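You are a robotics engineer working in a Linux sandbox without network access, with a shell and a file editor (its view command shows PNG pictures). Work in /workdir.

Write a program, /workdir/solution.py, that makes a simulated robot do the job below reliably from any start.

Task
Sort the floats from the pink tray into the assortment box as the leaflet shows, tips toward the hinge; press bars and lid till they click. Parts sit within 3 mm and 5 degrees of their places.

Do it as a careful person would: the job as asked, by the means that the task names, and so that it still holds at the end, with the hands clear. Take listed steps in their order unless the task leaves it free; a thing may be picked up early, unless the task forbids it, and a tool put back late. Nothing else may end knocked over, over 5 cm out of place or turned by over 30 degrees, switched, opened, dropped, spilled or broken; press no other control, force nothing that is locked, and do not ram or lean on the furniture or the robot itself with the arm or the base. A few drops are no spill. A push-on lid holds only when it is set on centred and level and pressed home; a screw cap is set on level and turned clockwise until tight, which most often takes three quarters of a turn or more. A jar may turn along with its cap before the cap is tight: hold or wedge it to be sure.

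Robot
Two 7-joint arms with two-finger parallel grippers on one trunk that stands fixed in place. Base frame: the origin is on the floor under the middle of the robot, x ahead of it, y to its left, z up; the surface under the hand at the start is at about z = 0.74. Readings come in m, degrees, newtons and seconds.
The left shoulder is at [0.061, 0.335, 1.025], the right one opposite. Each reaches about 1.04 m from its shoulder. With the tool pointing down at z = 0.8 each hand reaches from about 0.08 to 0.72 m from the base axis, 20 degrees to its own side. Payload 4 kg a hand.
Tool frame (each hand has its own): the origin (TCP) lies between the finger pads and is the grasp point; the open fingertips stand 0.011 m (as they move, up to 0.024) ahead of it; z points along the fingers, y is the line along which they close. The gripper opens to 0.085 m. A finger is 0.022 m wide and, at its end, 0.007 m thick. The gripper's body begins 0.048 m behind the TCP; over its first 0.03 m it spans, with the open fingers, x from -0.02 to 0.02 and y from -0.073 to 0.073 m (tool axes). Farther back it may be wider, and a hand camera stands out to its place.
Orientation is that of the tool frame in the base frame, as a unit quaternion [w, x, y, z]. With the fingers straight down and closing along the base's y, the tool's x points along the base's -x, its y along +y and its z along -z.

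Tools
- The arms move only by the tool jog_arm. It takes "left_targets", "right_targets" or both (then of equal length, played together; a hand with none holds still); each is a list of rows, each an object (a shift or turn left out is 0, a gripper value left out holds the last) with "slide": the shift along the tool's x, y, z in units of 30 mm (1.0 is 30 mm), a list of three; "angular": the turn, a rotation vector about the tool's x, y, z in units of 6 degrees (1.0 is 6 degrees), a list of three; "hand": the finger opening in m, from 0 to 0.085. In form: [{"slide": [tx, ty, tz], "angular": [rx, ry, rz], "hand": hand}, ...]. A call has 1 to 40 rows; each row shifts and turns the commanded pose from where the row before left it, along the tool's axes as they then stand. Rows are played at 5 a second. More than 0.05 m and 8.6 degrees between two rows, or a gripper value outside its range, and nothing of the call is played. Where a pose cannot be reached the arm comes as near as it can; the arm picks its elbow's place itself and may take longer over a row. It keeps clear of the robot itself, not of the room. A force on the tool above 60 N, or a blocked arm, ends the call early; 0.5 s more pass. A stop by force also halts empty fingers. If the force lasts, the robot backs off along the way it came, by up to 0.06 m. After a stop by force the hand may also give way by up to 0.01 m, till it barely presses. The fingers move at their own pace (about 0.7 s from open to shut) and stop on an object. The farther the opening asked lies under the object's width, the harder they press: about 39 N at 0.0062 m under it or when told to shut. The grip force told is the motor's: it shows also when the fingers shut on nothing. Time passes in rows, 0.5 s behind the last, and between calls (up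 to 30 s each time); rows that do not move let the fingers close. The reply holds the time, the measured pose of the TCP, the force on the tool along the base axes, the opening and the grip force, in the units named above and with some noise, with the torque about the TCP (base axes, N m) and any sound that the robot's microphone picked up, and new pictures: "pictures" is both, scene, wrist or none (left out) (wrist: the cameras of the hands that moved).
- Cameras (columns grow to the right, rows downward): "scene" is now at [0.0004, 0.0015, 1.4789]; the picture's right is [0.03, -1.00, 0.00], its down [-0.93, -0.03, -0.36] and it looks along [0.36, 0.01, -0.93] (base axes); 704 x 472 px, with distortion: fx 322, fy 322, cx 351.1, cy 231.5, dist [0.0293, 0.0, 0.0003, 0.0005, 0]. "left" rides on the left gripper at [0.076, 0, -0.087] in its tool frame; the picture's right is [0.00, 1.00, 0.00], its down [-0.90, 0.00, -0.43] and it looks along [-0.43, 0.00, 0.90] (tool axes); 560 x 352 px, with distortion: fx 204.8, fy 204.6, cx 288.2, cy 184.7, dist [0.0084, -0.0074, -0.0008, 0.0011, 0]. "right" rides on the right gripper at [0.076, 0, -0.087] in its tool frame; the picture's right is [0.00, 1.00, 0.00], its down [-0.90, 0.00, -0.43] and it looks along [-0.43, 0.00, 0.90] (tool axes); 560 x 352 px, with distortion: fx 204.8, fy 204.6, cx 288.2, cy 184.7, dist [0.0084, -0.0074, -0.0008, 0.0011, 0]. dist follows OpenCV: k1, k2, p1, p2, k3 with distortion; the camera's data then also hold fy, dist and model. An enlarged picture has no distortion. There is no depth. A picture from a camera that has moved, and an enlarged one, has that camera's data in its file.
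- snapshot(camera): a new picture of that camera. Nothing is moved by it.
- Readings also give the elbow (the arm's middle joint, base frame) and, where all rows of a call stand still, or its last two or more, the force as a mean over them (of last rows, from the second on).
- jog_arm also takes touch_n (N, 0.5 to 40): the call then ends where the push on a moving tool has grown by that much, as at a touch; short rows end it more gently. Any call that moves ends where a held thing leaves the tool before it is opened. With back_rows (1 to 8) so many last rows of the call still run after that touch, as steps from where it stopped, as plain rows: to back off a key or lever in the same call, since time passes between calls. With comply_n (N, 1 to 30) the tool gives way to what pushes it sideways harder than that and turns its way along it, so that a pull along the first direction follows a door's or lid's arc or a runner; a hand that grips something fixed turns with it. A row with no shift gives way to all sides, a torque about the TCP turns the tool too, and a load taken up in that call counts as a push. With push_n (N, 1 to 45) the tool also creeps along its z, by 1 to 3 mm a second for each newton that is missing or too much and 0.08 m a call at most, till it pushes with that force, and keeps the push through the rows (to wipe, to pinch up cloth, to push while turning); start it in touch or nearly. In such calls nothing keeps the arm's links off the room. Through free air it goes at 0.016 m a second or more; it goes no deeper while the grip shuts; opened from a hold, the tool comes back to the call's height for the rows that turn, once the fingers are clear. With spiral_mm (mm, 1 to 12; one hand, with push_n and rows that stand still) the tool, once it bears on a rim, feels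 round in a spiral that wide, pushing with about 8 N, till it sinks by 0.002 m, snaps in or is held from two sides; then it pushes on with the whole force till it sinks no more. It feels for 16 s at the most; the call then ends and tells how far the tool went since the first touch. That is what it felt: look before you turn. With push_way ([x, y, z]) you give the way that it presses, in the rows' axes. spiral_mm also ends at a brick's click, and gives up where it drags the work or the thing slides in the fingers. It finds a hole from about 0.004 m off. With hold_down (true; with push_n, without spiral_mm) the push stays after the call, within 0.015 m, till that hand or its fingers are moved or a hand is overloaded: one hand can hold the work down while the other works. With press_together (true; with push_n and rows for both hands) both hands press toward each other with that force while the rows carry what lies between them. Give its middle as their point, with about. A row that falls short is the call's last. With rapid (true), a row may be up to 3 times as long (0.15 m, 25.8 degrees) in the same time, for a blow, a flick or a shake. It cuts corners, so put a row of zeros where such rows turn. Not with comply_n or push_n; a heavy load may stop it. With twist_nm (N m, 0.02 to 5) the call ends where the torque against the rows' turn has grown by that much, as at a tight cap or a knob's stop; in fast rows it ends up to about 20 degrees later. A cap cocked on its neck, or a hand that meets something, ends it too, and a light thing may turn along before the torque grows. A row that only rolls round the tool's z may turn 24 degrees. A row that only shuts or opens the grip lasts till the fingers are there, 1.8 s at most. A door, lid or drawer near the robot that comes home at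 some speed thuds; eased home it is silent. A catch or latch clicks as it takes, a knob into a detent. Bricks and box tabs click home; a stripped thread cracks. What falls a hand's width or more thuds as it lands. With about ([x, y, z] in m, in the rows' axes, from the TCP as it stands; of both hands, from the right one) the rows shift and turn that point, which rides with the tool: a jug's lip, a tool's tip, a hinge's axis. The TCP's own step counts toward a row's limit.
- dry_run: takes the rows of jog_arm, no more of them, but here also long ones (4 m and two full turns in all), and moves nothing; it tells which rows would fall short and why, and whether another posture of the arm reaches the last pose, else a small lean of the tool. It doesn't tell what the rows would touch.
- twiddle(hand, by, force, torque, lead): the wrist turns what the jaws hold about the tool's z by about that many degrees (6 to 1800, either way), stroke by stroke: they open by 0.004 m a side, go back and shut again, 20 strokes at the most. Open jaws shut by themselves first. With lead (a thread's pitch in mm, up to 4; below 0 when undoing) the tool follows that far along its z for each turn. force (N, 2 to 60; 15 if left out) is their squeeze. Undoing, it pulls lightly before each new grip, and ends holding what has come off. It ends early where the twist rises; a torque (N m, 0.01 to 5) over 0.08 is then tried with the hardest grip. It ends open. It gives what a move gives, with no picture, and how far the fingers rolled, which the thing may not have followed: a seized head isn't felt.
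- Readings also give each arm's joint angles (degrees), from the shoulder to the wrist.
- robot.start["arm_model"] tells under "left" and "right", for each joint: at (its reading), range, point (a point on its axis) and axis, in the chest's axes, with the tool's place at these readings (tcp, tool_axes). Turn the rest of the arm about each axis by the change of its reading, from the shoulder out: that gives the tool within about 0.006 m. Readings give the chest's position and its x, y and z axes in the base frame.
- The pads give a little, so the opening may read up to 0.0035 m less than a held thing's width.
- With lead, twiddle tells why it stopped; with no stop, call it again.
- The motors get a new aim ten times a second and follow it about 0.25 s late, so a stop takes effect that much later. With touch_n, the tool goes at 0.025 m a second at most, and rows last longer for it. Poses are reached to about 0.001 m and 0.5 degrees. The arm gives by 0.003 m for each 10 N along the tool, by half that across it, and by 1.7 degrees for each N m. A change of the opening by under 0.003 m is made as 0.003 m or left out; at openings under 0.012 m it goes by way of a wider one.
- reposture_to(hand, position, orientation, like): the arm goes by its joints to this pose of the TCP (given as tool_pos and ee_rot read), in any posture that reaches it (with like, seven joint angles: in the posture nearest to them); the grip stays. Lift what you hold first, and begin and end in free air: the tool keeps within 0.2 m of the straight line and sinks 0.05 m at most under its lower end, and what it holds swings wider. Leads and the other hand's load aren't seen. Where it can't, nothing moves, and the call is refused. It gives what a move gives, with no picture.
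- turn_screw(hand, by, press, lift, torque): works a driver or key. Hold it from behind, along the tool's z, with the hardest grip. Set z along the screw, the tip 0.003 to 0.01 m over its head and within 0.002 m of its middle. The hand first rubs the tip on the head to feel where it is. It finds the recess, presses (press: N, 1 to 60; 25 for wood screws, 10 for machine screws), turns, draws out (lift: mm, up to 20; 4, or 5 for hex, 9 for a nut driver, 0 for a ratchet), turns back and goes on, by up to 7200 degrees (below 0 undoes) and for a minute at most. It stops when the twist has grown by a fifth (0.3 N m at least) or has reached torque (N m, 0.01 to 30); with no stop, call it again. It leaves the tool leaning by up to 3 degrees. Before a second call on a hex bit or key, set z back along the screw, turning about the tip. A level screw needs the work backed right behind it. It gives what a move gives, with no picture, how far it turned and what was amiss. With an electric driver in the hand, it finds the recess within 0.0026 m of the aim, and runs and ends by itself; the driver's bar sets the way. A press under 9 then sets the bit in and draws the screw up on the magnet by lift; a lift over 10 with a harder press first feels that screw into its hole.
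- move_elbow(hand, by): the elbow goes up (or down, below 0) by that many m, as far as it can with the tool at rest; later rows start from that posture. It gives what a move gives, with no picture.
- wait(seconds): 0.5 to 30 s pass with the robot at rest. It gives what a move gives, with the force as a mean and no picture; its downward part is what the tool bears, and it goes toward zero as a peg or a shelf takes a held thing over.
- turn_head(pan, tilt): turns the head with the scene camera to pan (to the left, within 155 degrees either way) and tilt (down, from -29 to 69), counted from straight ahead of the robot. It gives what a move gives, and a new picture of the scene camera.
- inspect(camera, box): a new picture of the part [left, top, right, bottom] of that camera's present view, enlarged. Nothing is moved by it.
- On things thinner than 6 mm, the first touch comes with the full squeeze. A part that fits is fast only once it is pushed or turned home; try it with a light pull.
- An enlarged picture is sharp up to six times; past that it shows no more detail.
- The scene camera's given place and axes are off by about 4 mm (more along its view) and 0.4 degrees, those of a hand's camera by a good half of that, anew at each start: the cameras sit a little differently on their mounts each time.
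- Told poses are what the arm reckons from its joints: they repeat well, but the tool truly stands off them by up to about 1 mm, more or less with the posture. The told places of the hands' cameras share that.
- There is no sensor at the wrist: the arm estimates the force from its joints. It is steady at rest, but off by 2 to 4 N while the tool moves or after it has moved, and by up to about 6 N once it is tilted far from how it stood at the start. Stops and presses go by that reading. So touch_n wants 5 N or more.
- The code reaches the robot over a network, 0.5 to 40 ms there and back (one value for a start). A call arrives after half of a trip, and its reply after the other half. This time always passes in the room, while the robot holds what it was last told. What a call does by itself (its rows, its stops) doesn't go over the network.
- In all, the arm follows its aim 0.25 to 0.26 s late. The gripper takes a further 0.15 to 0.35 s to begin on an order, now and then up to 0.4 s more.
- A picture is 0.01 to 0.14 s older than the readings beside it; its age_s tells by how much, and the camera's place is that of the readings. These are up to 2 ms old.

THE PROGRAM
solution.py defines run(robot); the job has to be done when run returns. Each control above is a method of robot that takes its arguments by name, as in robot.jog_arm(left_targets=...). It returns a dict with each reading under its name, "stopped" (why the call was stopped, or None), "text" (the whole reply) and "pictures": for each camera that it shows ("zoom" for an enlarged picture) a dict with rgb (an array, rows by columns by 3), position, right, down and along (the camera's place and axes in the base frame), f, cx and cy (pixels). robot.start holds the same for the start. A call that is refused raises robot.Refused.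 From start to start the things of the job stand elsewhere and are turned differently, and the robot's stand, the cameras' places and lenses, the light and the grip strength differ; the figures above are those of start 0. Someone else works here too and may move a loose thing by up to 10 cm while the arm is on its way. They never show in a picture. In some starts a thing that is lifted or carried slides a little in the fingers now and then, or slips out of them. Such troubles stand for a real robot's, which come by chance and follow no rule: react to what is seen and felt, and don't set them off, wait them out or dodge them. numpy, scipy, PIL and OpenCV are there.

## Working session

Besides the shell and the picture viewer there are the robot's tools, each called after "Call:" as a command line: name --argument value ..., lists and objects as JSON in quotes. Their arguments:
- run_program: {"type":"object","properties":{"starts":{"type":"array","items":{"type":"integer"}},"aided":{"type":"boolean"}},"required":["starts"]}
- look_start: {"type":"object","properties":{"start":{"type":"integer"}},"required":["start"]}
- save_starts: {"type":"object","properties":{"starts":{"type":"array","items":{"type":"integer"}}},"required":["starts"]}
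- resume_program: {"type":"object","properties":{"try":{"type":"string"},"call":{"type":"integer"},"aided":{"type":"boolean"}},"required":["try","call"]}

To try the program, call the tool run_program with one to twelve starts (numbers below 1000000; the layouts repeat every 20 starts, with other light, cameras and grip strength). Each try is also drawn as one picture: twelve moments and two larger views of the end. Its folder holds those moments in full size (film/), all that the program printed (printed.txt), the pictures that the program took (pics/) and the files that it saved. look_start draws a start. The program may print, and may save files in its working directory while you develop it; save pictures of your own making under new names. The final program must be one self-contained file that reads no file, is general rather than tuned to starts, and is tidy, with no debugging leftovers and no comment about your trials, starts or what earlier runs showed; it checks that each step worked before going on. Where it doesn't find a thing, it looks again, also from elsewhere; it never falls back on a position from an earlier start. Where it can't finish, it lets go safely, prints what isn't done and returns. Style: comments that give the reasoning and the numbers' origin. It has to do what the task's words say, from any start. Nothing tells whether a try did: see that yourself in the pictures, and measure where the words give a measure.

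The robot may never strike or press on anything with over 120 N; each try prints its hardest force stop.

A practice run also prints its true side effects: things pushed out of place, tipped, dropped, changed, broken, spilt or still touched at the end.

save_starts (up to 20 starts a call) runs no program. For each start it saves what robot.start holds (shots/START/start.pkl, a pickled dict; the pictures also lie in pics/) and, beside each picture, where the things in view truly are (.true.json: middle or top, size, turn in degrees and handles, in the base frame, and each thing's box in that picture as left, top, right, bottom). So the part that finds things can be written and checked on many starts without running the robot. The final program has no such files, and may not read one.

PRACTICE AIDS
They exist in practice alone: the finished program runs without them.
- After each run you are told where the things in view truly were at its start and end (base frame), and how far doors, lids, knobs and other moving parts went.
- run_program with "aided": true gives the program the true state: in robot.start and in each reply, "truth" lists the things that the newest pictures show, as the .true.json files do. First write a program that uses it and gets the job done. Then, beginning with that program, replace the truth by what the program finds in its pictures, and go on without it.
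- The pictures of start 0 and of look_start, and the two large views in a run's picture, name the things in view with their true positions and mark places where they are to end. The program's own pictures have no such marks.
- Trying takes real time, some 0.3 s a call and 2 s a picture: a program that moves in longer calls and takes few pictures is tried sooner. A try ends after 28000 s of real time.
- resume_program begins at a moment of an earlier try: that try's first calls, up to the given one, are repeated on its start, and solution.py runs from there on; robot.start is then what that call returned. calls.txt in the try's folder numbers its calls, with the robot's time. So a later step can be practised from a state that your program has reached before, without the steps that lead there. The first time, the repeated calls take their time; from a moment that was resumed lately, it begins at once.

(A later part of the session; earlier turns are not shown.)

```bash
cd /workdir && cat src/60_job.py
```

```text
# ---------------------------------------------------------------- getting about and looking

class Worker:
    """Both arms and the head: moves that keep clear of the bench, and the looks that fill it in."""

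    def __init__(self, robot):
        self.robot, self.bench = robot, Bench()
        self.arms = self.left, self.right = Arm(robot, "left"), Arm(robot, "right")
        self.arm = self.right  # the one at work; the other is parked
        self.skew = np.zeros(3)  # from where the scene camera shows things to where the hands find them

    def other(self, arm):
        return self.right if arm is self.left else self.left

    def arm_for(self, part, point):
        """Floats are the left arm's and blocks the right one's, unless they lie beyond the box."""
        divide = self.bench.box.p[1] + (-0.13 if part in FLOATS else 0.13)
        return self.left if point[1] > divide else self.right

    def travel(self, arm, goal, opening=None):
        """Draws back along the fingers, crosses at the lowest clear height and goes in along the fingers."""
        width = max(arm.width, opening or 0)
        load = corners(0.011, width / 2, [0.024])
        if arm.part:
            load = np.r_[load, arm.held(corners(*arm.part.half[:2], (-arm.part.half[2], arm.part.half[2])))]
        points = self.bench.obstacles()
        lowest = TABLE + 0.05 + load[:, 2].max() if self.bench.box else TABLE + 0.25
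        for height in np.linspace(lowest, TABLE + 0.25, 10):
            start, end = (pose.backed(max(0, pose.p[2] / pose.R[2, 2] - height / pose.R[2, 2]))
                          for pose in (arm.pose, goal))
            spin = arm.spin_to(start, end)
            near = points[points[:, 2] > height - 0.08]
            if all(min(clearance(pose, width, near, load)) > 8 * MM for pose in arm.line(start, end, 0.015, spin)):
                break
        if norm(start.p - arm.pose.p) > 2 * MM:
            arm.follow(arm.line(arm.pose, start, 0.03))
        # The doubled row keeps the lagging arm from cutting the corner.
        arm.follow(arm.line(arm.pose, end, spin=spin) + [end] + arm.line(end, goal, 0.025), opening)
        arm.move(goal)
        if opening is not None and abs(arm.width - opening) > 1.5 * MM:
            arm.grip(opening)

    def park(self, arm):
        if norm(arm.pose.p - arm.parking.p) > 0.01:
            self.travel(arm, arm.parking)

    def go(self, arm, goal, opening=None):
        self.park(self.other(arm))
        self.arm = arm
        self.travel(arm, goal, opening)

    def peer(self, arm, target, half, height):
        """A view of the patch round target, by the hand from about that height; target's x is the camera's side."""
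        points = self.bench.obstacles()
        for rise, lean, turn in product((0, 0.05, 0.1), (0, -20, 20), (0, 180, 90, -90)):
            # The fingers hide what lies more than 29 degrees behind the camera, so the patch ends there.
            ahead = np.tan(np.radians(29)) * (height + rise - MOUNT.p[2]) - MOUNT.p[0] - half[turn % 180 > 0]
            pose = level(target.p, target.yaw + turn).turned(lean * Y) @ Pose((ahead, 0, height + rise), DOWN)
            if min(clearance(pose, arm.width, points)) > 0.012 and arm.reaches(pose):
                self.go(arm, pose)
                return arm.look(target(corners(*half)))
        raise Trouble(f"no hand can look at {target.p.round(2)}")

    def calibrate(self, arm):
        """Measures the camera's mount at the parking place, turning the hand till the background suits."""
        results = []
        for turn in (0, 40, 80, 120):
            self.travel(arm, arm.parking.turned(-arm.sign * turn * Z), WIDE)
            results.append(arm.calibrate())
            if results[-1][0] > 0.95:
                break
        share, mount = max(results, key=lambda result: result[0])
        if share > 0.75:
            arm.mount = mount

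    def overviews(self):
        """Views of the whole table, each with the patch it shows: three by the head, then by the hands."""
        for arm in self.arms:
            self.park(arm)
        scene, views = View(self.robot.turn_head(pan=0, tilt=60)["pictures"]["scene"]), []
        for y in (0.04, 0.38, -0.3):
            centre, half = np.array([0.49, y, TABLE]), (0.3, 0.29)
            window = scene.window(centre + corners(*half), scene.pose)
            view = View(self.robot.inspect(camera="scene", box=window)["pictures"]["zoom"])
            view.pose = view.pose.moved(self.skew)
            views.append((view, centre, half))
        yield views
        for y, x in product((0.04, 0.26, 0.48, -0.18, -0.4), (0.38, 0.6)):
            centre, half = np.array([x, y, TABLE]), (0.19, 0.19)
            yield [(self.peer(self.left if y > 0 else self.right, Pose(centre), half, 0.3), centre, half)]

    def find_box(self):
        """Finds the box, and with it the tray, the tub and the loose dividers and bars."""
        bench = self.bench
        for views in self.overviews():
            boxes = [fit_box(patch[0], rough) for patch in views for rough in spot_box(*patch)]
            if boxes and best(boxes).score > 1.5:
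                break
        else:
            raise Trouble("the box is nowhere to be seen")
        bench.box = rough = best(boxes).pose
        self.view_box(self.right, search=False)
        shift = bench.box.p - rough.p
        self.skew = self.skew + shift
        for view, centre, half in views:
            view.pose = view.pose.moved(shift)
            bench.tray = find_tray(view, centre, half) or bench.tray
            bench.note(find_blocks(view, centre, half), centre, 0)
        # The tub stands behind the parts on the right; the box and the floor are pale too, so they are left out.
        bench.tall = find_tall(views[-1][0], bench.box.at_height(TABLE).p + (0.25, -0.36, 0), (0.2, 0.2))

    def view_box(self, arm, search=True):
        """Measures the box from over its front half, where neither fingers nor dividers hide anything."""
        bench = self.bench
        for height in (0.13, 0.25):
            self.go(arm, bench.box @ level((0, 0.05, height + 0.1 * (arm.part in (LONG, SHORT))), -90) @ Pose(R=DOWN))
            view = arm.look(bench.box(corners(height, 0.75 * height)))
            found = fit_box(view, bench.box)
            if found.score < 1.9:
                roughs = spot_box(view, bench.box.at_height(TABLE).p, (0.25, 0.25))
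                found = best([found] + [fit_box(view, rough) for rough in roughs])
            if found.score > 1.5:
                bench.box = found.pose
                return view
        if not search:
            raise Trouble("the box is not where it seemed to be")
        self.find_box()
        return self.view_box(arm, search=False)

    def view_tray(self):
        """Measures the tray from its side away from the box, looking under the lid; returns the floats seen."""
        bench, overviews = self.bench, self.overviews()
        while True:
            if bench.tray:
                centre, half = bench.tray.at_height(TABLE).p, (0.2, 0.2)
                view = self.peer(self.left, level(centre, 90), (0.16, 0.16), 0.27)
                bench.tray = find_tray(view, centre, half)
                if bench.tray:
                    return bench.note(find_floats(view, centre, (0.16, 0.16)), centre, 0.16)
            views = next(overviews, None)
            if views is None:
                raise Trouble("the tray is nowhere to be seen")
            bench.tray = next(filter(None, (find_tray(*patch) for patch in views)), None)


# ---------------------------------------------------------------- the job

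# Offsets in the box's frame (mm) that are tried in turn when a part doesn't go down into its place.
OFFSETS = np.array([(0, 0, 0), (0, -1, 0), (1.2, 0, 0), (-1.2, 0, 0), (0, 1.2, 0)]) * MM


class Job(Worker):
    """The leaflet's steps, each with its check and another attempt if that fails."""

    def __init__(self, robot):
        super().__init__(robot)
        self.tries = Counter()
        self.vacated = []  # parts as they lay before they were taken: free spots with room for the hand
        self.tray_home = None

    def work(self):
        for arm in self.arms:
            self.persist(self.calibrate, arm)
        self.persist(self.find_box)
        while todo := [place for place in PLACES if place not in self.bench.done]:
            self.persist(self.install, todo[0])
        self.persist(self.close_lid)
        self.persist(self.return_tray)

    def persist(self, step, *arguments):
        """Repeats a step until it works; each step has so many attempts over the whole job."""
        while self.tries[step, arguments] < 8:
            self.tries[step, arguments] += 1
            try:
                return step(*arguments)
            except (Trouble, self.robot.Refused) as trouble:
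                print(f"Trying again: {trouble}.")
        raise Trouble("a step keeps failing")

    def finish(self):
        """Puts back whatever is still held, clears the hands and tells what isn't done."""
        for arm in (self.arm, self.other(self.arm)):
            try:
                if arm.part:
                    self.put_down(arm, arm.origin)
                self.park(arm)
            except (Trouble, self.robot.Refused) as trouble:
                print(f"The {arm.side} hand could not be cleared: {trouble}.")
        left = [place.part.name for place in PLACES if place not in self.bench.done] + ["lid"] * self.bench.lid_open
        print("Not done: " + ", ".join(left) if left else "The box is filled and shut.")

    # ---- the tray

    def clear_tray(self):
        """Draws the tray out from under or beside the open lid until the hand has room over every float."""
        bench = self.bench
        for _ in range(3):
            floats = [thing for thing in self.view_tray() if within(bench.tray, TRAY_HALF, thing.pose.p)]
            self.tray_home = self.tray_home or bench.tray
            away = bench.tray.R[:, 1] * np.sign(bench.tray.R[:, 1] @ (bench.tray.p - bench.box.p))
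            hands, lid = [thing.pose @ next(grasps(thing.part)).tool for thing in floats], bench.box(LID_POINTS)
            # Beyond 0.17 m from its first place the tray would overhang the table's edge.
            room, shift = 0.17 - (bench.tray.p - self.tray_home.p) @ away, 0
            while shift < room - 0.02 and any(min(clearance(hand.moved(shift * away), 0.03, lid)) < 0 for hand in hands):
                shift += 0.01
            if shift == 0:
                return
            self.draw_tray((shift + 0.02) * away)

    def draw_tray(self, shift):
        """Draws the tray sideways with the spread fingers just inside its leading wall."""
        bench, opening = self.bench, 0.075
        ahead = level(bench.tray.p, heading(shift)).at_height(TRAY_FLOOR + 3 * MM)
        points = bench.obstacles()
        spots = [pointing_at(ahead @ level((0.107, y, 0), turn), opening)
                 for y in (0, 0.012, -0.012, 0.024, -0.024) for turn in (0, 180)]
        tool = max(spots, key=lambda spot: min(4 * MM, *clearance(spot, opening, points)))
        self.go(self.left, tool.backed(HOVER), opening)
        self.left.feel(tool, 3 * MM)
        self.left.feel(self.left.pose.moved(shift), 5 * MM, 15)
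        self.left.move(self.left.pose.moved(0.05 * Z - 4 * MM * unit(shift)), 0.01)

    def return_tray(self):
        """Draws the tray back to its first place, or as near as it goes without touching the box."""
        bench = self.bench
        if norm(bench.tray.p - self.tray_home.p) < 0.015:
            return
        for _ in range(3):
            self.view_tray()
            axis = bench.tray.R[:, 1]
            shift = axis * ((self.tray_home.p - bench.tray.p) @ axis)
            rim = bench.box(wall(corners(*BOX_HALF), [0]))
            while norm(shift) > 0.01 and any(within(bench.tray.moved(shift), TRAY_HALF + 0.012, p) for p in rim):
                shift -= 4 * MM * unit(shift)
            if norm(shift) < 0.015:
                return
            self.draw_tray(shift)
        raise Trouble("the tray is not back in its place")

    # ---- fetching a part

    def searches(self, part):
        """Ever wider looks for a part; after each the bench knows more."""
        bench = self.bench
        yield
        if part in FLOATS:
            self.clear_tray()
            yield
        for views in self.overviews():
            for view, centre, half in views:
                bench.note((find_floats if part in FLOATS else find_blocks)(view, centre, half), centre, 0)
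            yield

    def locate(self, part):
        """A loose part of this sort as seen from near by: the arm over it, the sighting and the view."""
        bench = self.bench

        def effort(thing):
            """Strays in the box come first, since they are in the way; then the easiest to take."""
            grasp = bench.plan_grasp(self.arm_for(part, thing.pose.p), thing)
            return not within(bench.box, BOX_HALF, thing.pose.p), (grasp.cost if grasp else 99) - 10 * thing.score

        for _ in self.searches(part):
            while known := [thing for thing in bench.loose if thing.part.name == part.name]:
                rough = min(known, key=effort)
                bench.loose.remove(rough)
                arm, length = self.arm_for(part, rough.pose.p), part.half[0] + 0.04
                across = arm.pose.yaw + wrap(rough.pose.yaw + 90 - arm.pose.yaw, 180)
                view = self.peer(arm, level(rough.pose.p, across), (0.045, length), 0.13)
                centre, half = rough.pose.at_height(TABLE).p, (length + 0.03,) * 2
                seen = bench.note((find_floats if part in FLOATS else find_blocks)(view, centre, half), centre, 0.025)
                if seen := [thing for thing in seen if thing.part.name == part.name]:
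                    return arm, min(seen, key=lambda thing: norm(thing.pose.p - centre)), view
        raise Trouble(f"no loose {part.name} is to be seen")

    def pick(self, part):
        """Grips a loose part where it lies; returns the arm, the sighting and the grasp."""
        bench = self.bench
        arm, thing, far = self.locate(part)
        grasp = bench.plan_grasp(arm, thing)
        if grasp is None:
            if part in FLOATS:
                self.clear_tray()
            raise Trouble(f"there is no room to take the {part.name}")
        self.go(arm, (thing.pose @ grasp.tool).backed(HOVER), grasp.opening)
        bench.loose.remove(thing)
        # A second look tells that it is still there and, together with the first, how high it lies.
        part = thing.part
        near = arm.look(thing.pose(corners(part.half[0] + 0.012, 0.025, (-part.half[2], part.half[2]))))
        pose = part.fit([far, near], thing.pose, (2, 2, 5, 0.2, 4, 3)).pose
        if part in FLOATS:
            resting = part.lying(pose, bench.ground(pose.p))
            if abs(resting.p[2] - pose.p[2]) < 3.5 * MM:
                pose = resting
        thing = part.fit([near], pose, (0.5, 1, 0, 0, 0, 1))
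        if thing.score < part.sure:
            raise Trouble(f"the {part.name} is no longer where it was")
        thing = thing._replace(pose=thing.pose.unrolled())
        if arm.feel(thing.pose @ grasp.tool, 3 * MM):
            arm.move(arm.pose.backed(0.5 * MM))
        try:
            arm.take(part, thing.pose)
        except Trouble:
            arm.let_go()
            raise
        return arm, thing, grasp

    def put_down(self, arm, tool):
        self.go(arm, tool.moved(HOVER * Z))
        arm.feel(tool.moved(-MM * Z))
        arm.let_go()

    def shift_to_open(self, arm, thing):
        """Lays a part that could only be taken awkwardly where an earlier one lay."""
        part, points = thing.part, self.bench.obstacles()
        upright = level(thing.pose.p, thing.pose.yaw).inv() @ thing.pose
        spots = [level(old.pose.p + (part.half - old.part.half) * Z, old.pose.yaw + turn) @ upright
                 for old in self.vacated if type(old.part) is type(part) for turn in (0, 180)]
        spots = [spot for spot in spots if arm.reaches(spot @ arm.held.inv())] or [thing.pose]
        spot = max(spots, key=lambda spot: min(clearance(spot @ arm.held.inv(), arm.width, points)))
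        self.put_down(arm, spot @ arm.held.inv())
        self.bench.loose.append(Thing(part, spot, 1))

    def hand_over(self, giver):
        """Rights a fallen part: the hands lean toward each other, and the other one takes it by its top."""
        bench, taker, fallen = self.bench, self.other(giver), giver.part
        part = next(block for block in (LONG, SHORT, BAR) if block.fallen is fallen)
        view = self.measure_load(giver)
        held = giver.held.turned(-90 * fallen.top_side(view, view.tool @ giver.held) * X)
        grasp = max(sorted(grasps(part), key=lambda grasp: grasp.cost)[:2], key=lambda grasp: norm((held @ grasp.tool).p))
        # The part's top faces the taker's side, 45 degrees up, and the giver's fingers are square to it.
        top, fingers = unit(Z + taker.sign * Y), -unit(Z + giver.sign * Y)
        side = fingers * np.sign(held.R[2, 1])
        points = bench.obstacles()
        for z, y, x in product((0.11, 0.17, 0.24), (-0.2, -0.1, 0), (0.05, 0, 0.1)):
            meeting = Pose((bench.box.p[0] + x, y, TABLE + z), np.c_[np.cross(side, top), side, top])
            give, take = meeting @ held.inv(), meeting @ grasp.tool
            if (giver.reaches(give, give.backed(0.05)) and taker.reaches(take, take.backed(0.05))
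                    and min(clearance(give, 0.04, points, held(part.surface)) + clearance(take, 0.04, points)) > 0.015):
                break
        self.go(giver, give)
        self.travel(taker, take.backed(0.05), grasp.opening + 8 * MM)
        self.arm = taker
        taker.feel(take, 4 * MM)
        taker.take(part, meeting)
        taker.origin = giver.origin.moved(0.02 * Z)
        giver.let_go()
        self.park(giver)
        return taker

    def measure_load(self, arm):
        """Measures how the part sits in the fingers, as it may have slid or swung between the pads."""
        part = arm.part
        view = arm.look((arm.pose @ arm.held)(corners(part.half[0] + 0.015, 0.02, (-part.half[2], part.half[2]))))
        expected = view.tool @ arm.held
        found = part.fit([view], expected, (2, 0.2, 0.3, 0.1, 0.5, 1))
        arm.held = view.tool.inv() @ found.pose
        return view

    # ---- setting it in place

    def install(self, place):
        bench, part, arm = self.bench, place.part, self.arm
        if not arm.part and self.tries[self.install, (place,)] > 1:
            self.check_box(place)
            if place in bench.done:
                return
        if not arm.part:
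            arm, thing, grasp = self.pick(part)
            seat = bench.box @ place.pose
            if part in FLOATS and grasp.firm and norm(thing.pose(part.half * X) - seat(part.half * X)) < 0.01:
                # It lies in its cradle already, perhaps under a bar, and only needs setting straight.
                arm.feel((seat @ arm.held.inv()).at_height(arm.pose.p[2] + 0.5 * MM), MM, 10)
                arm.let_go()
                return self.check_box(place)
            arm.move(arm.pose.backed(HOVER) if part in FLOATS else arm.pose.moved(HOVER * Z), 8 * MM)
            if not grasp.firm:
                return self.shift_to_open(arm, thing)
            if not within(bench.box, BOX_HALF, thing.pose.p):
                self.vacated.append(thing)
        if arm.part is not part:
            arm = self.hand_over(arm)
        self.insert(arm, place)
        if part is BAR:
            self.snap_bar(arm, place)
        elif part not in FLOATS:
            self.seat_divider(arm, place)
        self.check_box(place)

    def insert(self, arm, place):
        """Lowers the held part into its place and lets go once it is felt to be all the way down."""
        bench, seat = self.bench, self.bench.plan_seat(arm, place)
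        # The part hovers with its underside 15 mm over the rim, and is felt down over the last stretch.
        above = RIM + 0.015 - (seat.p[2] - place.part.half[2])
        stretch = above - 0.01 if place.part in (LONG, SHORT) else 0.016
        for offset in OFFSETS:
            self.go(arm, (bench.box @ seat @ arm.held.inv()).moved(above * Z))
            found = fit_box(arm.look(bench.box(LABELS[:, None] + corners(0.035, 0.015)).reshape(-1, 3)), bench.box)
            if found.score < 0.8:
                self.view_box(arm)
                self.go(arm, (bench.box @ seat @ arm.held.inv()).moved(above * Z))
            else:
                bench.box = found.pose
            self.measure_load(arm)
            goal = bench.box @ seat.moved(offset) @ arm.held.inv()
            arm.move(goal.moved(above * Z), 5 * MM)
            if arm.feel(goal.moved(stretch * Z), 4 * MM) or arm.feel(goal.moved(-0.5 * MM * Z)):
                arm.move(arm.pose.moved(0.5 * MM * Z))
            if arm.pose.p[2] - goal.p[2] < 4.5 * MM:
                return arm.let_go()
            arm.move(arm.pose.at_height(goal.p[2] + above), 8 * MM)
        raise Trouble(f"the {place.part.name} does not go down into its place")

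    def press(self, arm, spot, highest, forces):
        """Presses on spot with shut fingertips, harder and harder until something clicks.

        Returns whether it did, and how far above spot the fingertips ended. What is met higher than
        highest is not in its place, and is not pressed.
        """
        tool = pointing_at(spot)
        self.go(arm, tool.backed(highest + 0.015), 0)
        arm.heard = ""
        if arm.feel(tool.backed(-5 * MM)) and arm.pose.p[2] - tool.p[2] < highest:
            for force in forces:
                if not arm.clicked:
                    arm.jog([{}] * 6, push_n=force)
        height = arm.pose.p[2] - tool.p[2]
        arm.move(arm.pose.moved(0.03 * Z), 6 * MM)
        return arm.clicked, height

    def top_of(self, arm, place):
        """The middle of a placed part's top, turned as the hand now is."""
        return level(self.bench.box(place.pose(place.part.half * Z)), arm.pose.yaw)

    def seat_divider(self, arm, place):
        _, height = self.press(arm, self.top_of(arm, place), 0.012, [12])
        if abs(height) > 2.5 * MM:
            raise Trouble(f"the {place.part.name} is not down in its slots")

    def snap_bar(self, arm, place):
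        early = arm.clicked
        clicked, height = self.press(arm, self.top_of(arm, place), 3.5 * MM, (15, 28, 38, 45))
        if not (early or clicked) and not -2.5 * MM < height < 0.5 * MM:
            self.bench.loose.append(Thing(BAR, self.bench.box @ place.pose, 1))
            raise Trouble("the keeper bar has not snapped onto its pins")
        self.bench.done.append(place)

    def check_box(self, newest):
        """Looks whether the newest part and the earlier ones lie in their places, and for strays."""
        bench = self.bench
        view = self.view_box(self.arm)
        for place in dict.fromkeys(bench.done + [newest]):
            if place.part is BAR:
                continue
            seat = bench.box @ place.pose
            found = place.part.fit([view], seat, (2, 1.5, 0, 0, 0, 4))
            error = seat.inv() @ found.pose
            # The task allows 3 mm and 5 degrees. A margin is kept, unless setting it straight did not help.
            leeway = 0.7 if self.tries[self.install, (place,)] < 3 else 1
            good = found.score > 0.5 and max(norm(error.p) / (3 * MM), abs(error.yaw) / 5) < leeway
            bench.done = [other for other in bench.done if other is not place] + [place] * bool(good)
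        if newest.part in FLOATS or any(place not in bench.done for place in PLACES[:PLACES.index(newest) + 1]):
            centre = bench.box.at_height(TABLE).p
            bench.note(find_floats(view, centre, (0.13, 0.13)) + find_blocks(view, centre, (0.15, 0.15)), centre, 0)

    # ---- the lid

    def lid_way(self, x, turn, first_lean):
        """Tool poses and openings that swing the lid's free edge down between the parted fingers.

        The hinge has no friction: the rear finger lifts the lid, the gap is narrow where it tips over,
        and the front finger lowers it. The hand leans forward at the end, to keep the rear finger off it.
        """
        poses, openings = [], []
        for angle in np.arange(LID_OPEN, 7, -2.5):
            opening, shift, depth, lean = (np.interp(angle, (10, 50, 75, 100, 125, 135), values) for values in (
                (50, 40, 26, 26, 44, 50), (20, 15, 8, -8, -14, -12), (14, 14, 16, 16, 18, 18),
                (20, 15, first_lean, first_lean, first_lean, first_lean)))
            edge = Pose(lid_pose(angle)((x, -LID_LENGTH, 3 * MM)), rot(lean * X))
            poses.append(pointing_at(self.bench.box @ edge @ level((0, shift * MM, -depth * MM), turn), opening * MM))
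            openings.append(opening * MM)
        return poses, openings

    def close_lid(self):
        bench = self.bench
        for lean, arm, x, turn in product((0, 6, 12), (self.arm, self.other(self.arm)), (0.05, -0.05), (0, 180)):
            poses, openings = self.lid_way(x, turn, lean)
            if arm.reaches(poses[0].backed(HOVER), *poses[::10]):
                break
        self.view_box(arm)
        poses, openings = self.lid_way(x, turn, lean)
        self.go(arm, poses[0].backed(HOVER), openings[0])
        if arm.feel(poses[0], 3 * MM):
            raise Trouble("the fingers did not go round the lid's edge")
        arm.follow(poses[1:], openings[1:])
        arm.move(arm.pose.moved(-0.012 * bench.box.R[:, 1]), MM)
        arm.move(arm.pose.backed(0.03), 0.01)
        # The latch is in the middle of the front wall; the shut lid's top is 38 mm over the floor.
        clicked, height = self.press(arm, bench.box @ level((0, -0.076, 0.038), turn), 0.016, (12, 22, 32, 45))
        if not clicked and not -3 * MM < height < MM:
            raise Trouble("the lid has not clicked shut")
        bench.lid_open = False


def run(robot):
    job = Job(robot)
    try:
        job.work()
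    except Trouble as trouble:
        print(f"Giving up: {trouble}.")
    job.finish()
```

```bash
cd /workdir && cat src/10_geometry.py src/20_view.py src/30_fit.py src/35_colour.py
```

```text
from collections import Counter, namedtuple
from functools import partial
from itertools import product

import cv2
import numpy as np
from scipy.ndimage import gaussian_filter1d
from scipy.spatial.transform import Rotation

MM = 1e-3
X, Y, Z = np.eye(3)
TABLE = 0.74


# ---------------------------------------------------------------- poses

def rot(vector):
    """Rotation matrix of a rotation vector in degrees."""
    return cv2.Rodrigues(np.radians(np.asarray(vector, float)))[0]


def rotvec(matrix):
    return Rotation.from_matrix(matrix).as_rotvec(degrees=True)


def wrap(angle, period=360):
    return (angle + period / 2) % period - period / 2


def heading(vector):
    return np.degrees(np.arctan2(vector[1], vector[0]))


def norm(vector):
    return np.linalg.norm(vector, axis=-1)


def unit(vector):
    return vector / norm(vector)[..., None]


class Pose:
    """A rigid transform. pose(points) maps points, a @ b chains two poses."""

    def __init__(self, p=(0, 0, 0), R=np.eye(3)):
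        self.p, self.R = np.array(p, float), np.array(R, float)

    def __call__(self, points):
        return np.asarray(points) @ self.R.T + self.p

    def __matmul__(self, other):
        return Pose(self(other.p), self.R @ other.R)

    def inv(self):
        return Pose(-self.R.T @ self.p, self.R.T)

    def moved(self, shift):
        return Pose(self.p + shift, self.R)

    def at_height(self, z):
        return self.moved((z - self.p[2]) * Z)

    def turned(self, vector):
        """Turned about its own axes by a rotation vector in degrees."""
        return Pose(self.p, self.R @ rot(vector))

    def unrolled(self):
        """Turned about its x until its y is level."""
        across = unit(np.cross(Z, self.R[:, 0]))
        return Pose(self.p, np.c_[self.R[:, 0], across, np.cross(self.R[:, 0], across)])

    def backed(self, distance):
        """A tool pose drawn back along the fingers."""
        return self.moved(-distance * self.R[:, 2])

    @property
    def yaw(self):
        return heading(self.R[:, 0])


def level(p, yaw):
    return Pose(p, rot(yaw * Z))


# Fingers down, the tool's x (the camera's side) along the x of the parent frame.
DOWN = rot(180 * X)


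# ---------------------------------------------------------------- pictures

class View:
    """A picture with the pose and lens of its camera."""

    def __init__(self, picture):
        u, _, v = np.linalg.svd(np.array([picture[k] for k in ("right", "down", "along")], float).T)
        self.pose = Pose(picture["position"], u @ v)
        self.rgb = np.asarray(picture["rgb"], np.float32)
        self.focal = np.array([picture["f"], picture.get("fy", picture["f"])])
        self.centre = np.array([picture["cx"], picture["cy"]]) - 0.5  # told from a pixel's corner
        self.size = np.array(self.rgb.shape[1::-1])

    def project(self, points, pose=None):
        """Pixels of base-frame points. Only enlarged pictures are measured: they have no distortion."""
        q = (pose or self.pose).inv()(points)
        return q[..., :2] / np.maximum(q[..., 2:], MM) * self.focal + self.centre

    def shows(self, points):
        pixels = self.project(points)
        return ((pixels > 1) & (pixels < self.size - 2)).all(-1)

    def sample(self, points):
        """Colours where a grid of points appears; black outside the picture."""
        return self.at(self.project(points))

    def at(self, pixels):
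        return cv2.remap(self.rgb, np.clip(pixels, -9, 9999).astype(np.float32), None, cv2.INTER_LINEAR)

    def window(self, points, pose):
        """The part of the picture that holds these points with the camera at pose."""
        pixels = self.project(points, pose)
        low = np.clip(pixels.min(0) - 3, 0, self.size - 40)
        high = np.clip(pixels.max(0) + 3, low + 40, self.size)
        return [int(v) for v in (*low, *high)]


def corners(half_x, half_y, heights=(0,)):
    return np.array([(i * half_x, j * half_y, z) for z in heights for i, j in ((-1, -1), (1, -1), (1, 1), (-1, 1))])


def wall(outline, heights):
    """Points 4 mm apart round a closed outline, repeated at each of the heights above it."""
    ring = [np.linspace(a, b, int(norm(b - a) / (4 * MM)) + 1, endpoint=False)
            for a, b in zip(outline, np.roll(outline, -1, 0))]
    return np.concatenate([np.concatenate(ring) + z * Z for z in heights])


# ---------------------------------------------------------------- fitting outlines

class Outline:
    """Points along a thing's edges, in its own frame, with the edge's direction and the way out."""

    def __init__(self, points, along, outward):
        self.points, self.along, self.outward = (np.array(a, float) for a in (points, along, outward))

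    def __add__(self, other):
        return Outline(np.r_[self.points, other.points], np.r_[self.along, other.along],
                       np.r_[self.outward, other.outward])

    def placed(self, pose):
        return Outline(pose(self.points), self.along @ pose.R.T, self.outward @ pose.R.T)


def segment(a, b, outward, spacing=2 * MM):
    """A straight edge; its last 1.5 mm at each end are left out, as corners are blurred."""
    a, b = np.array(a, float), np.array(b, float)
    along, count = unit(b - a), int(np.clip(norm(b - a) / spacing, 6, 24))
    trim = min(1.5 * MM, 0.3 * norm(b - a))
    return Outline(np.linspace(a + trim * along, b - trim * along, count), [along] * count, [outward] * count)


def joined(outlines):
    return sum(outlines[1:], outlines[0])


def rectangle(centre, half_x, half_y, spacing=2 * MM):
    c = centre + corners(half_x, half_y)
    return joined([segment(c[i], c[(i + 1) % 4], out, spacing) for i, out in enumerate((-Y, X, Y, -X))])


def hole(centre, radius):
    inward = np.array([rot(a * Z)[:, 0] for a in range(0, 360, 20)])
    return Outline(centre - radius * inward, np.cross(Z, inward), inward)


def find_edges(view, pose, outline, measure, reach):
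    """Searches across each outline point, reach metres either way, for the steepest fall of measure.

    Returns which points had one, their pixels and the picture directions searched.
    """
    edge = outline.placed(pose)
    pixels = view.project(edge.points)
    along = unit(view.project(edge.points + 0.1 * MM * edge.along) - pixels + 1e-9)
    across = along[:, ::-1] * (1, -1)
    across *= np.sign(((view.project(edge.points + 0.1 * MM * edge.outward) - pixels) * across).sum(1))[:, None]
    span = reach * view.focal[0] / norm(edge.points - view.pose.p) + 2
    offsets = np.linspace(-1, 1, 49) * span[:, None]
    probes = pixels[:, None] + offsets[..., None] * across[:, None]
    profile = measure(view.at(probes))
    fall = -gaussian_filter1d(profile, 1.5, axis=1, order=1, mode="nearest")
    rows, peak = np.arange(len(fall)), fall[:, 1:-1].argmax(1) + 1
    before, top, after = (fall[rows, peak + k] for k in (-1, 0, 1))
    shift = offsets[rows, peak] + span / 24 * np.clip((before - after) / (2 * (before + after) - 4 * top - 1e-9), -1, 1)
    found = pixels + shift[:, None] * across
    sides = measure(view.at(found[:, None] + np.array([-2.5, 2.5])[:, None] * across[:, None]))
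    inside = ((probes > 0) & (probes < view.size - 1)).all((1, 2))
    return inside & (sides[:, 0] - sides[:, 1] > 1) & (peak > 1) & (peak < 47), found, across


def nudged(pose, change):
    """pose shifted (mm) and turned (degrees) in its own axes."""
    return pose @ Pose(change[:3] * MM, rot(change[3:]))


def fit_outline(views, guess, outlines, spread, reaches):
    """Moves guess until the thing's edges lie on those in the views; returns it and the share that do.

    outlines(eye, reach) gives (outline, measure) pairs for a camera at eye in the thing's frame. spread
    tells how far guess may be off (mm and degrees, in its own axes). Hidden edges drop out as outliers.
    """
    spread, change, share = np.array(spread, float), np.zeros(6), 0.0
    for reach in reaches:
        pose, matches, total = nudged(guess, change * spread), [], 0
        for view in views:
            for outline, measure in outlines(pose.inv()(view.pose.p), reach):
                good, pixels, across = find_edges(view, pose, outline, measure, reach * MM)
                # Matches count in full up to a fifth of the reach, and always up to 0.4 pixels.
                scale = max(0.4, 0.2 * reach * MM * view.focal[0] / norm(pose.p - view.pose.p))
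                matches.append((view, outline.points[good], pixels[good], across[good] / scale))
                total += len(good)

        def misses(trial):
            moved = nudged(guess, trial * spread)
            return np.concatenate([((v.project(moved(p)) - q) * n).sum(1) for v, p, q, n in matches])

        for _ in range(6):
            miss = misses(change)
            slope = np.array([(misses(change + 1e-3 * e) - miss) / 1e-3 for e in np.eye(6)])
            weighted = slope / (1 + miss ** 2) ** 1.5
            change -= np.linalg.solve(weighted @ slope.T + np.eye(6), weighted @ miss + change)
        share = (np.abs(misses(change)) < 2).sum() / total
    return nudged(guess, change * spread), share


# Measures for find_edges, scaled so that a fall of 1 stands clear of the pictures' grain.
def colourfulness(rgb):
    return np.ptp(rgb, axis=-1) / 22


def brightness(rgb):
    return rgb.min(-1) / 14


def darkness(rgb):
    return -rgb.max(-1) / 25


def blueness(rgb):
    return (rgb[..., 2] - rgb[..., :2].max(-1)) / (rgb.max(-1) + 25) / 0.12


def pinkness(rgb):
    return (rgb[..., 0] - rgb[..., 1]) / (rgb.max(-1) + 25) / 0.15


def sameness(rgb):
    """For a thing that may be brighter or darker than its ground: likeness to the innermost sample."""
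    return -norm(rgb - rgb[:, :1]) / 16


# ---------------------------------------------------------------- finding things by colour

def ramp(value, zero, one):
    return np.clip((value - zero) / (one - zero), 0, 1)


def colours(rgb):
    """How well each pixel fits each named colour, 0 to 1. The bands are wide, as light and cast vary."""
    hue, strength, value = cv2.split(cv2.cvtColor(rgb / 255, cv2.COLOR_RGB2HSV))
    lit = ramp(strength * value, 0.03, 0.08)

    def band(middle, half, least):
        return ramp(np.abs(wrap(hue - middle)), half + 4, half - 4) * ramp(strength, least - 0.08, least + 0.08) * lit

    return {"red": band(6, 19, 0.3), "yellow": band(66, 21, 0.3), "tan": band(34, 22, 0.17),
            "blue": band(224, 16, 0.48), "magenta": band(328, 18, 0.45),
            "white": ramp(strength, 0.28, 0.16) * ramp(value, 0.45, 0.65),
            "black": ramp(value, 0.48, 0.32) * ramp(strength * value, 0.24, 0.14)}


class Plan:
    """A view laid flat on a level plane round centre, with cells of the given size."""

    def __init__(self, view, centre, half, cell):
        self.cell, self.origin = cell, centre - (*half, 0)
        i, j = np.mgrid[:int(2 * half[0] / cell), :int(2 * half[1] / cell)]
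        self.points = self.origin + np.stack([i, j, 0 * i], -1) * cell
        self.rgb = view.sample(self.points)
        self.maps = colours(self.rgb)

    def disc(self, diameter):
        return cv2.getStructuringElement(cv2.MORPH_ELLIPSE, (int(diameter / self.cell) | 1,) * 2)

    def contours(self, mask, least):
        """The outlines of the mask's patches that are at least so many cells round."""
        found = cv2.findContours(mask, cv2.RETR_EXTERNAL, cv2.CHAIN_APPROX_NONE)[0]
        return [self.points[c[:, 0, 1], c[:, 0, 0]] for c in found if len(c) >= least]

    def match(self, pattern, yaws, least, apart, most=8):
        """Level poses where a pattern of (x, y, map, weight) scores best; its first point must be in view."""
        xy, weights = np.array([p[:2] for p in pattern]), np.array([p[3] for p in pattern], float)
        weights /= weights[weights > 0].sum()
        pad = int(2 * norm(xy).max() / self.cell) + 2
        maps = {name: np.pad(self.maps[name], pad) for name in {p[2] for p in pattern}}
        rows, columns = np.nonzero(maps[pattern[0][2]] > 0.4)
        scores = np.zeros((len(yaws), len(rows)), np.float32)
        for score, yaw in zip(scores, yaws):
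            steps = np.rint((xy - xy[0]) @ rot(yaw * Z)[:2, :2].T / self.cell).astype(int)
            for (i, j), point, weight in zip(steps, pattern, weights):
                score += weight * maps[point[2]][rows + i, columns + j]
        best, found = scores.max(0), []
        while len(found) < most and best.max(initial=0) > least:
            k = best.argmax()
            anchor = level(self.points[rows[k] - pad, columns[k] - pad], yaws[scores[:, k].argmax()])
            found.append(anchor @ Pose((*-xy[0], 0)))
            best[np.hypot(rows - rows[k], columns - columns[k]) * self.cell < apart] = 0
        return found
```

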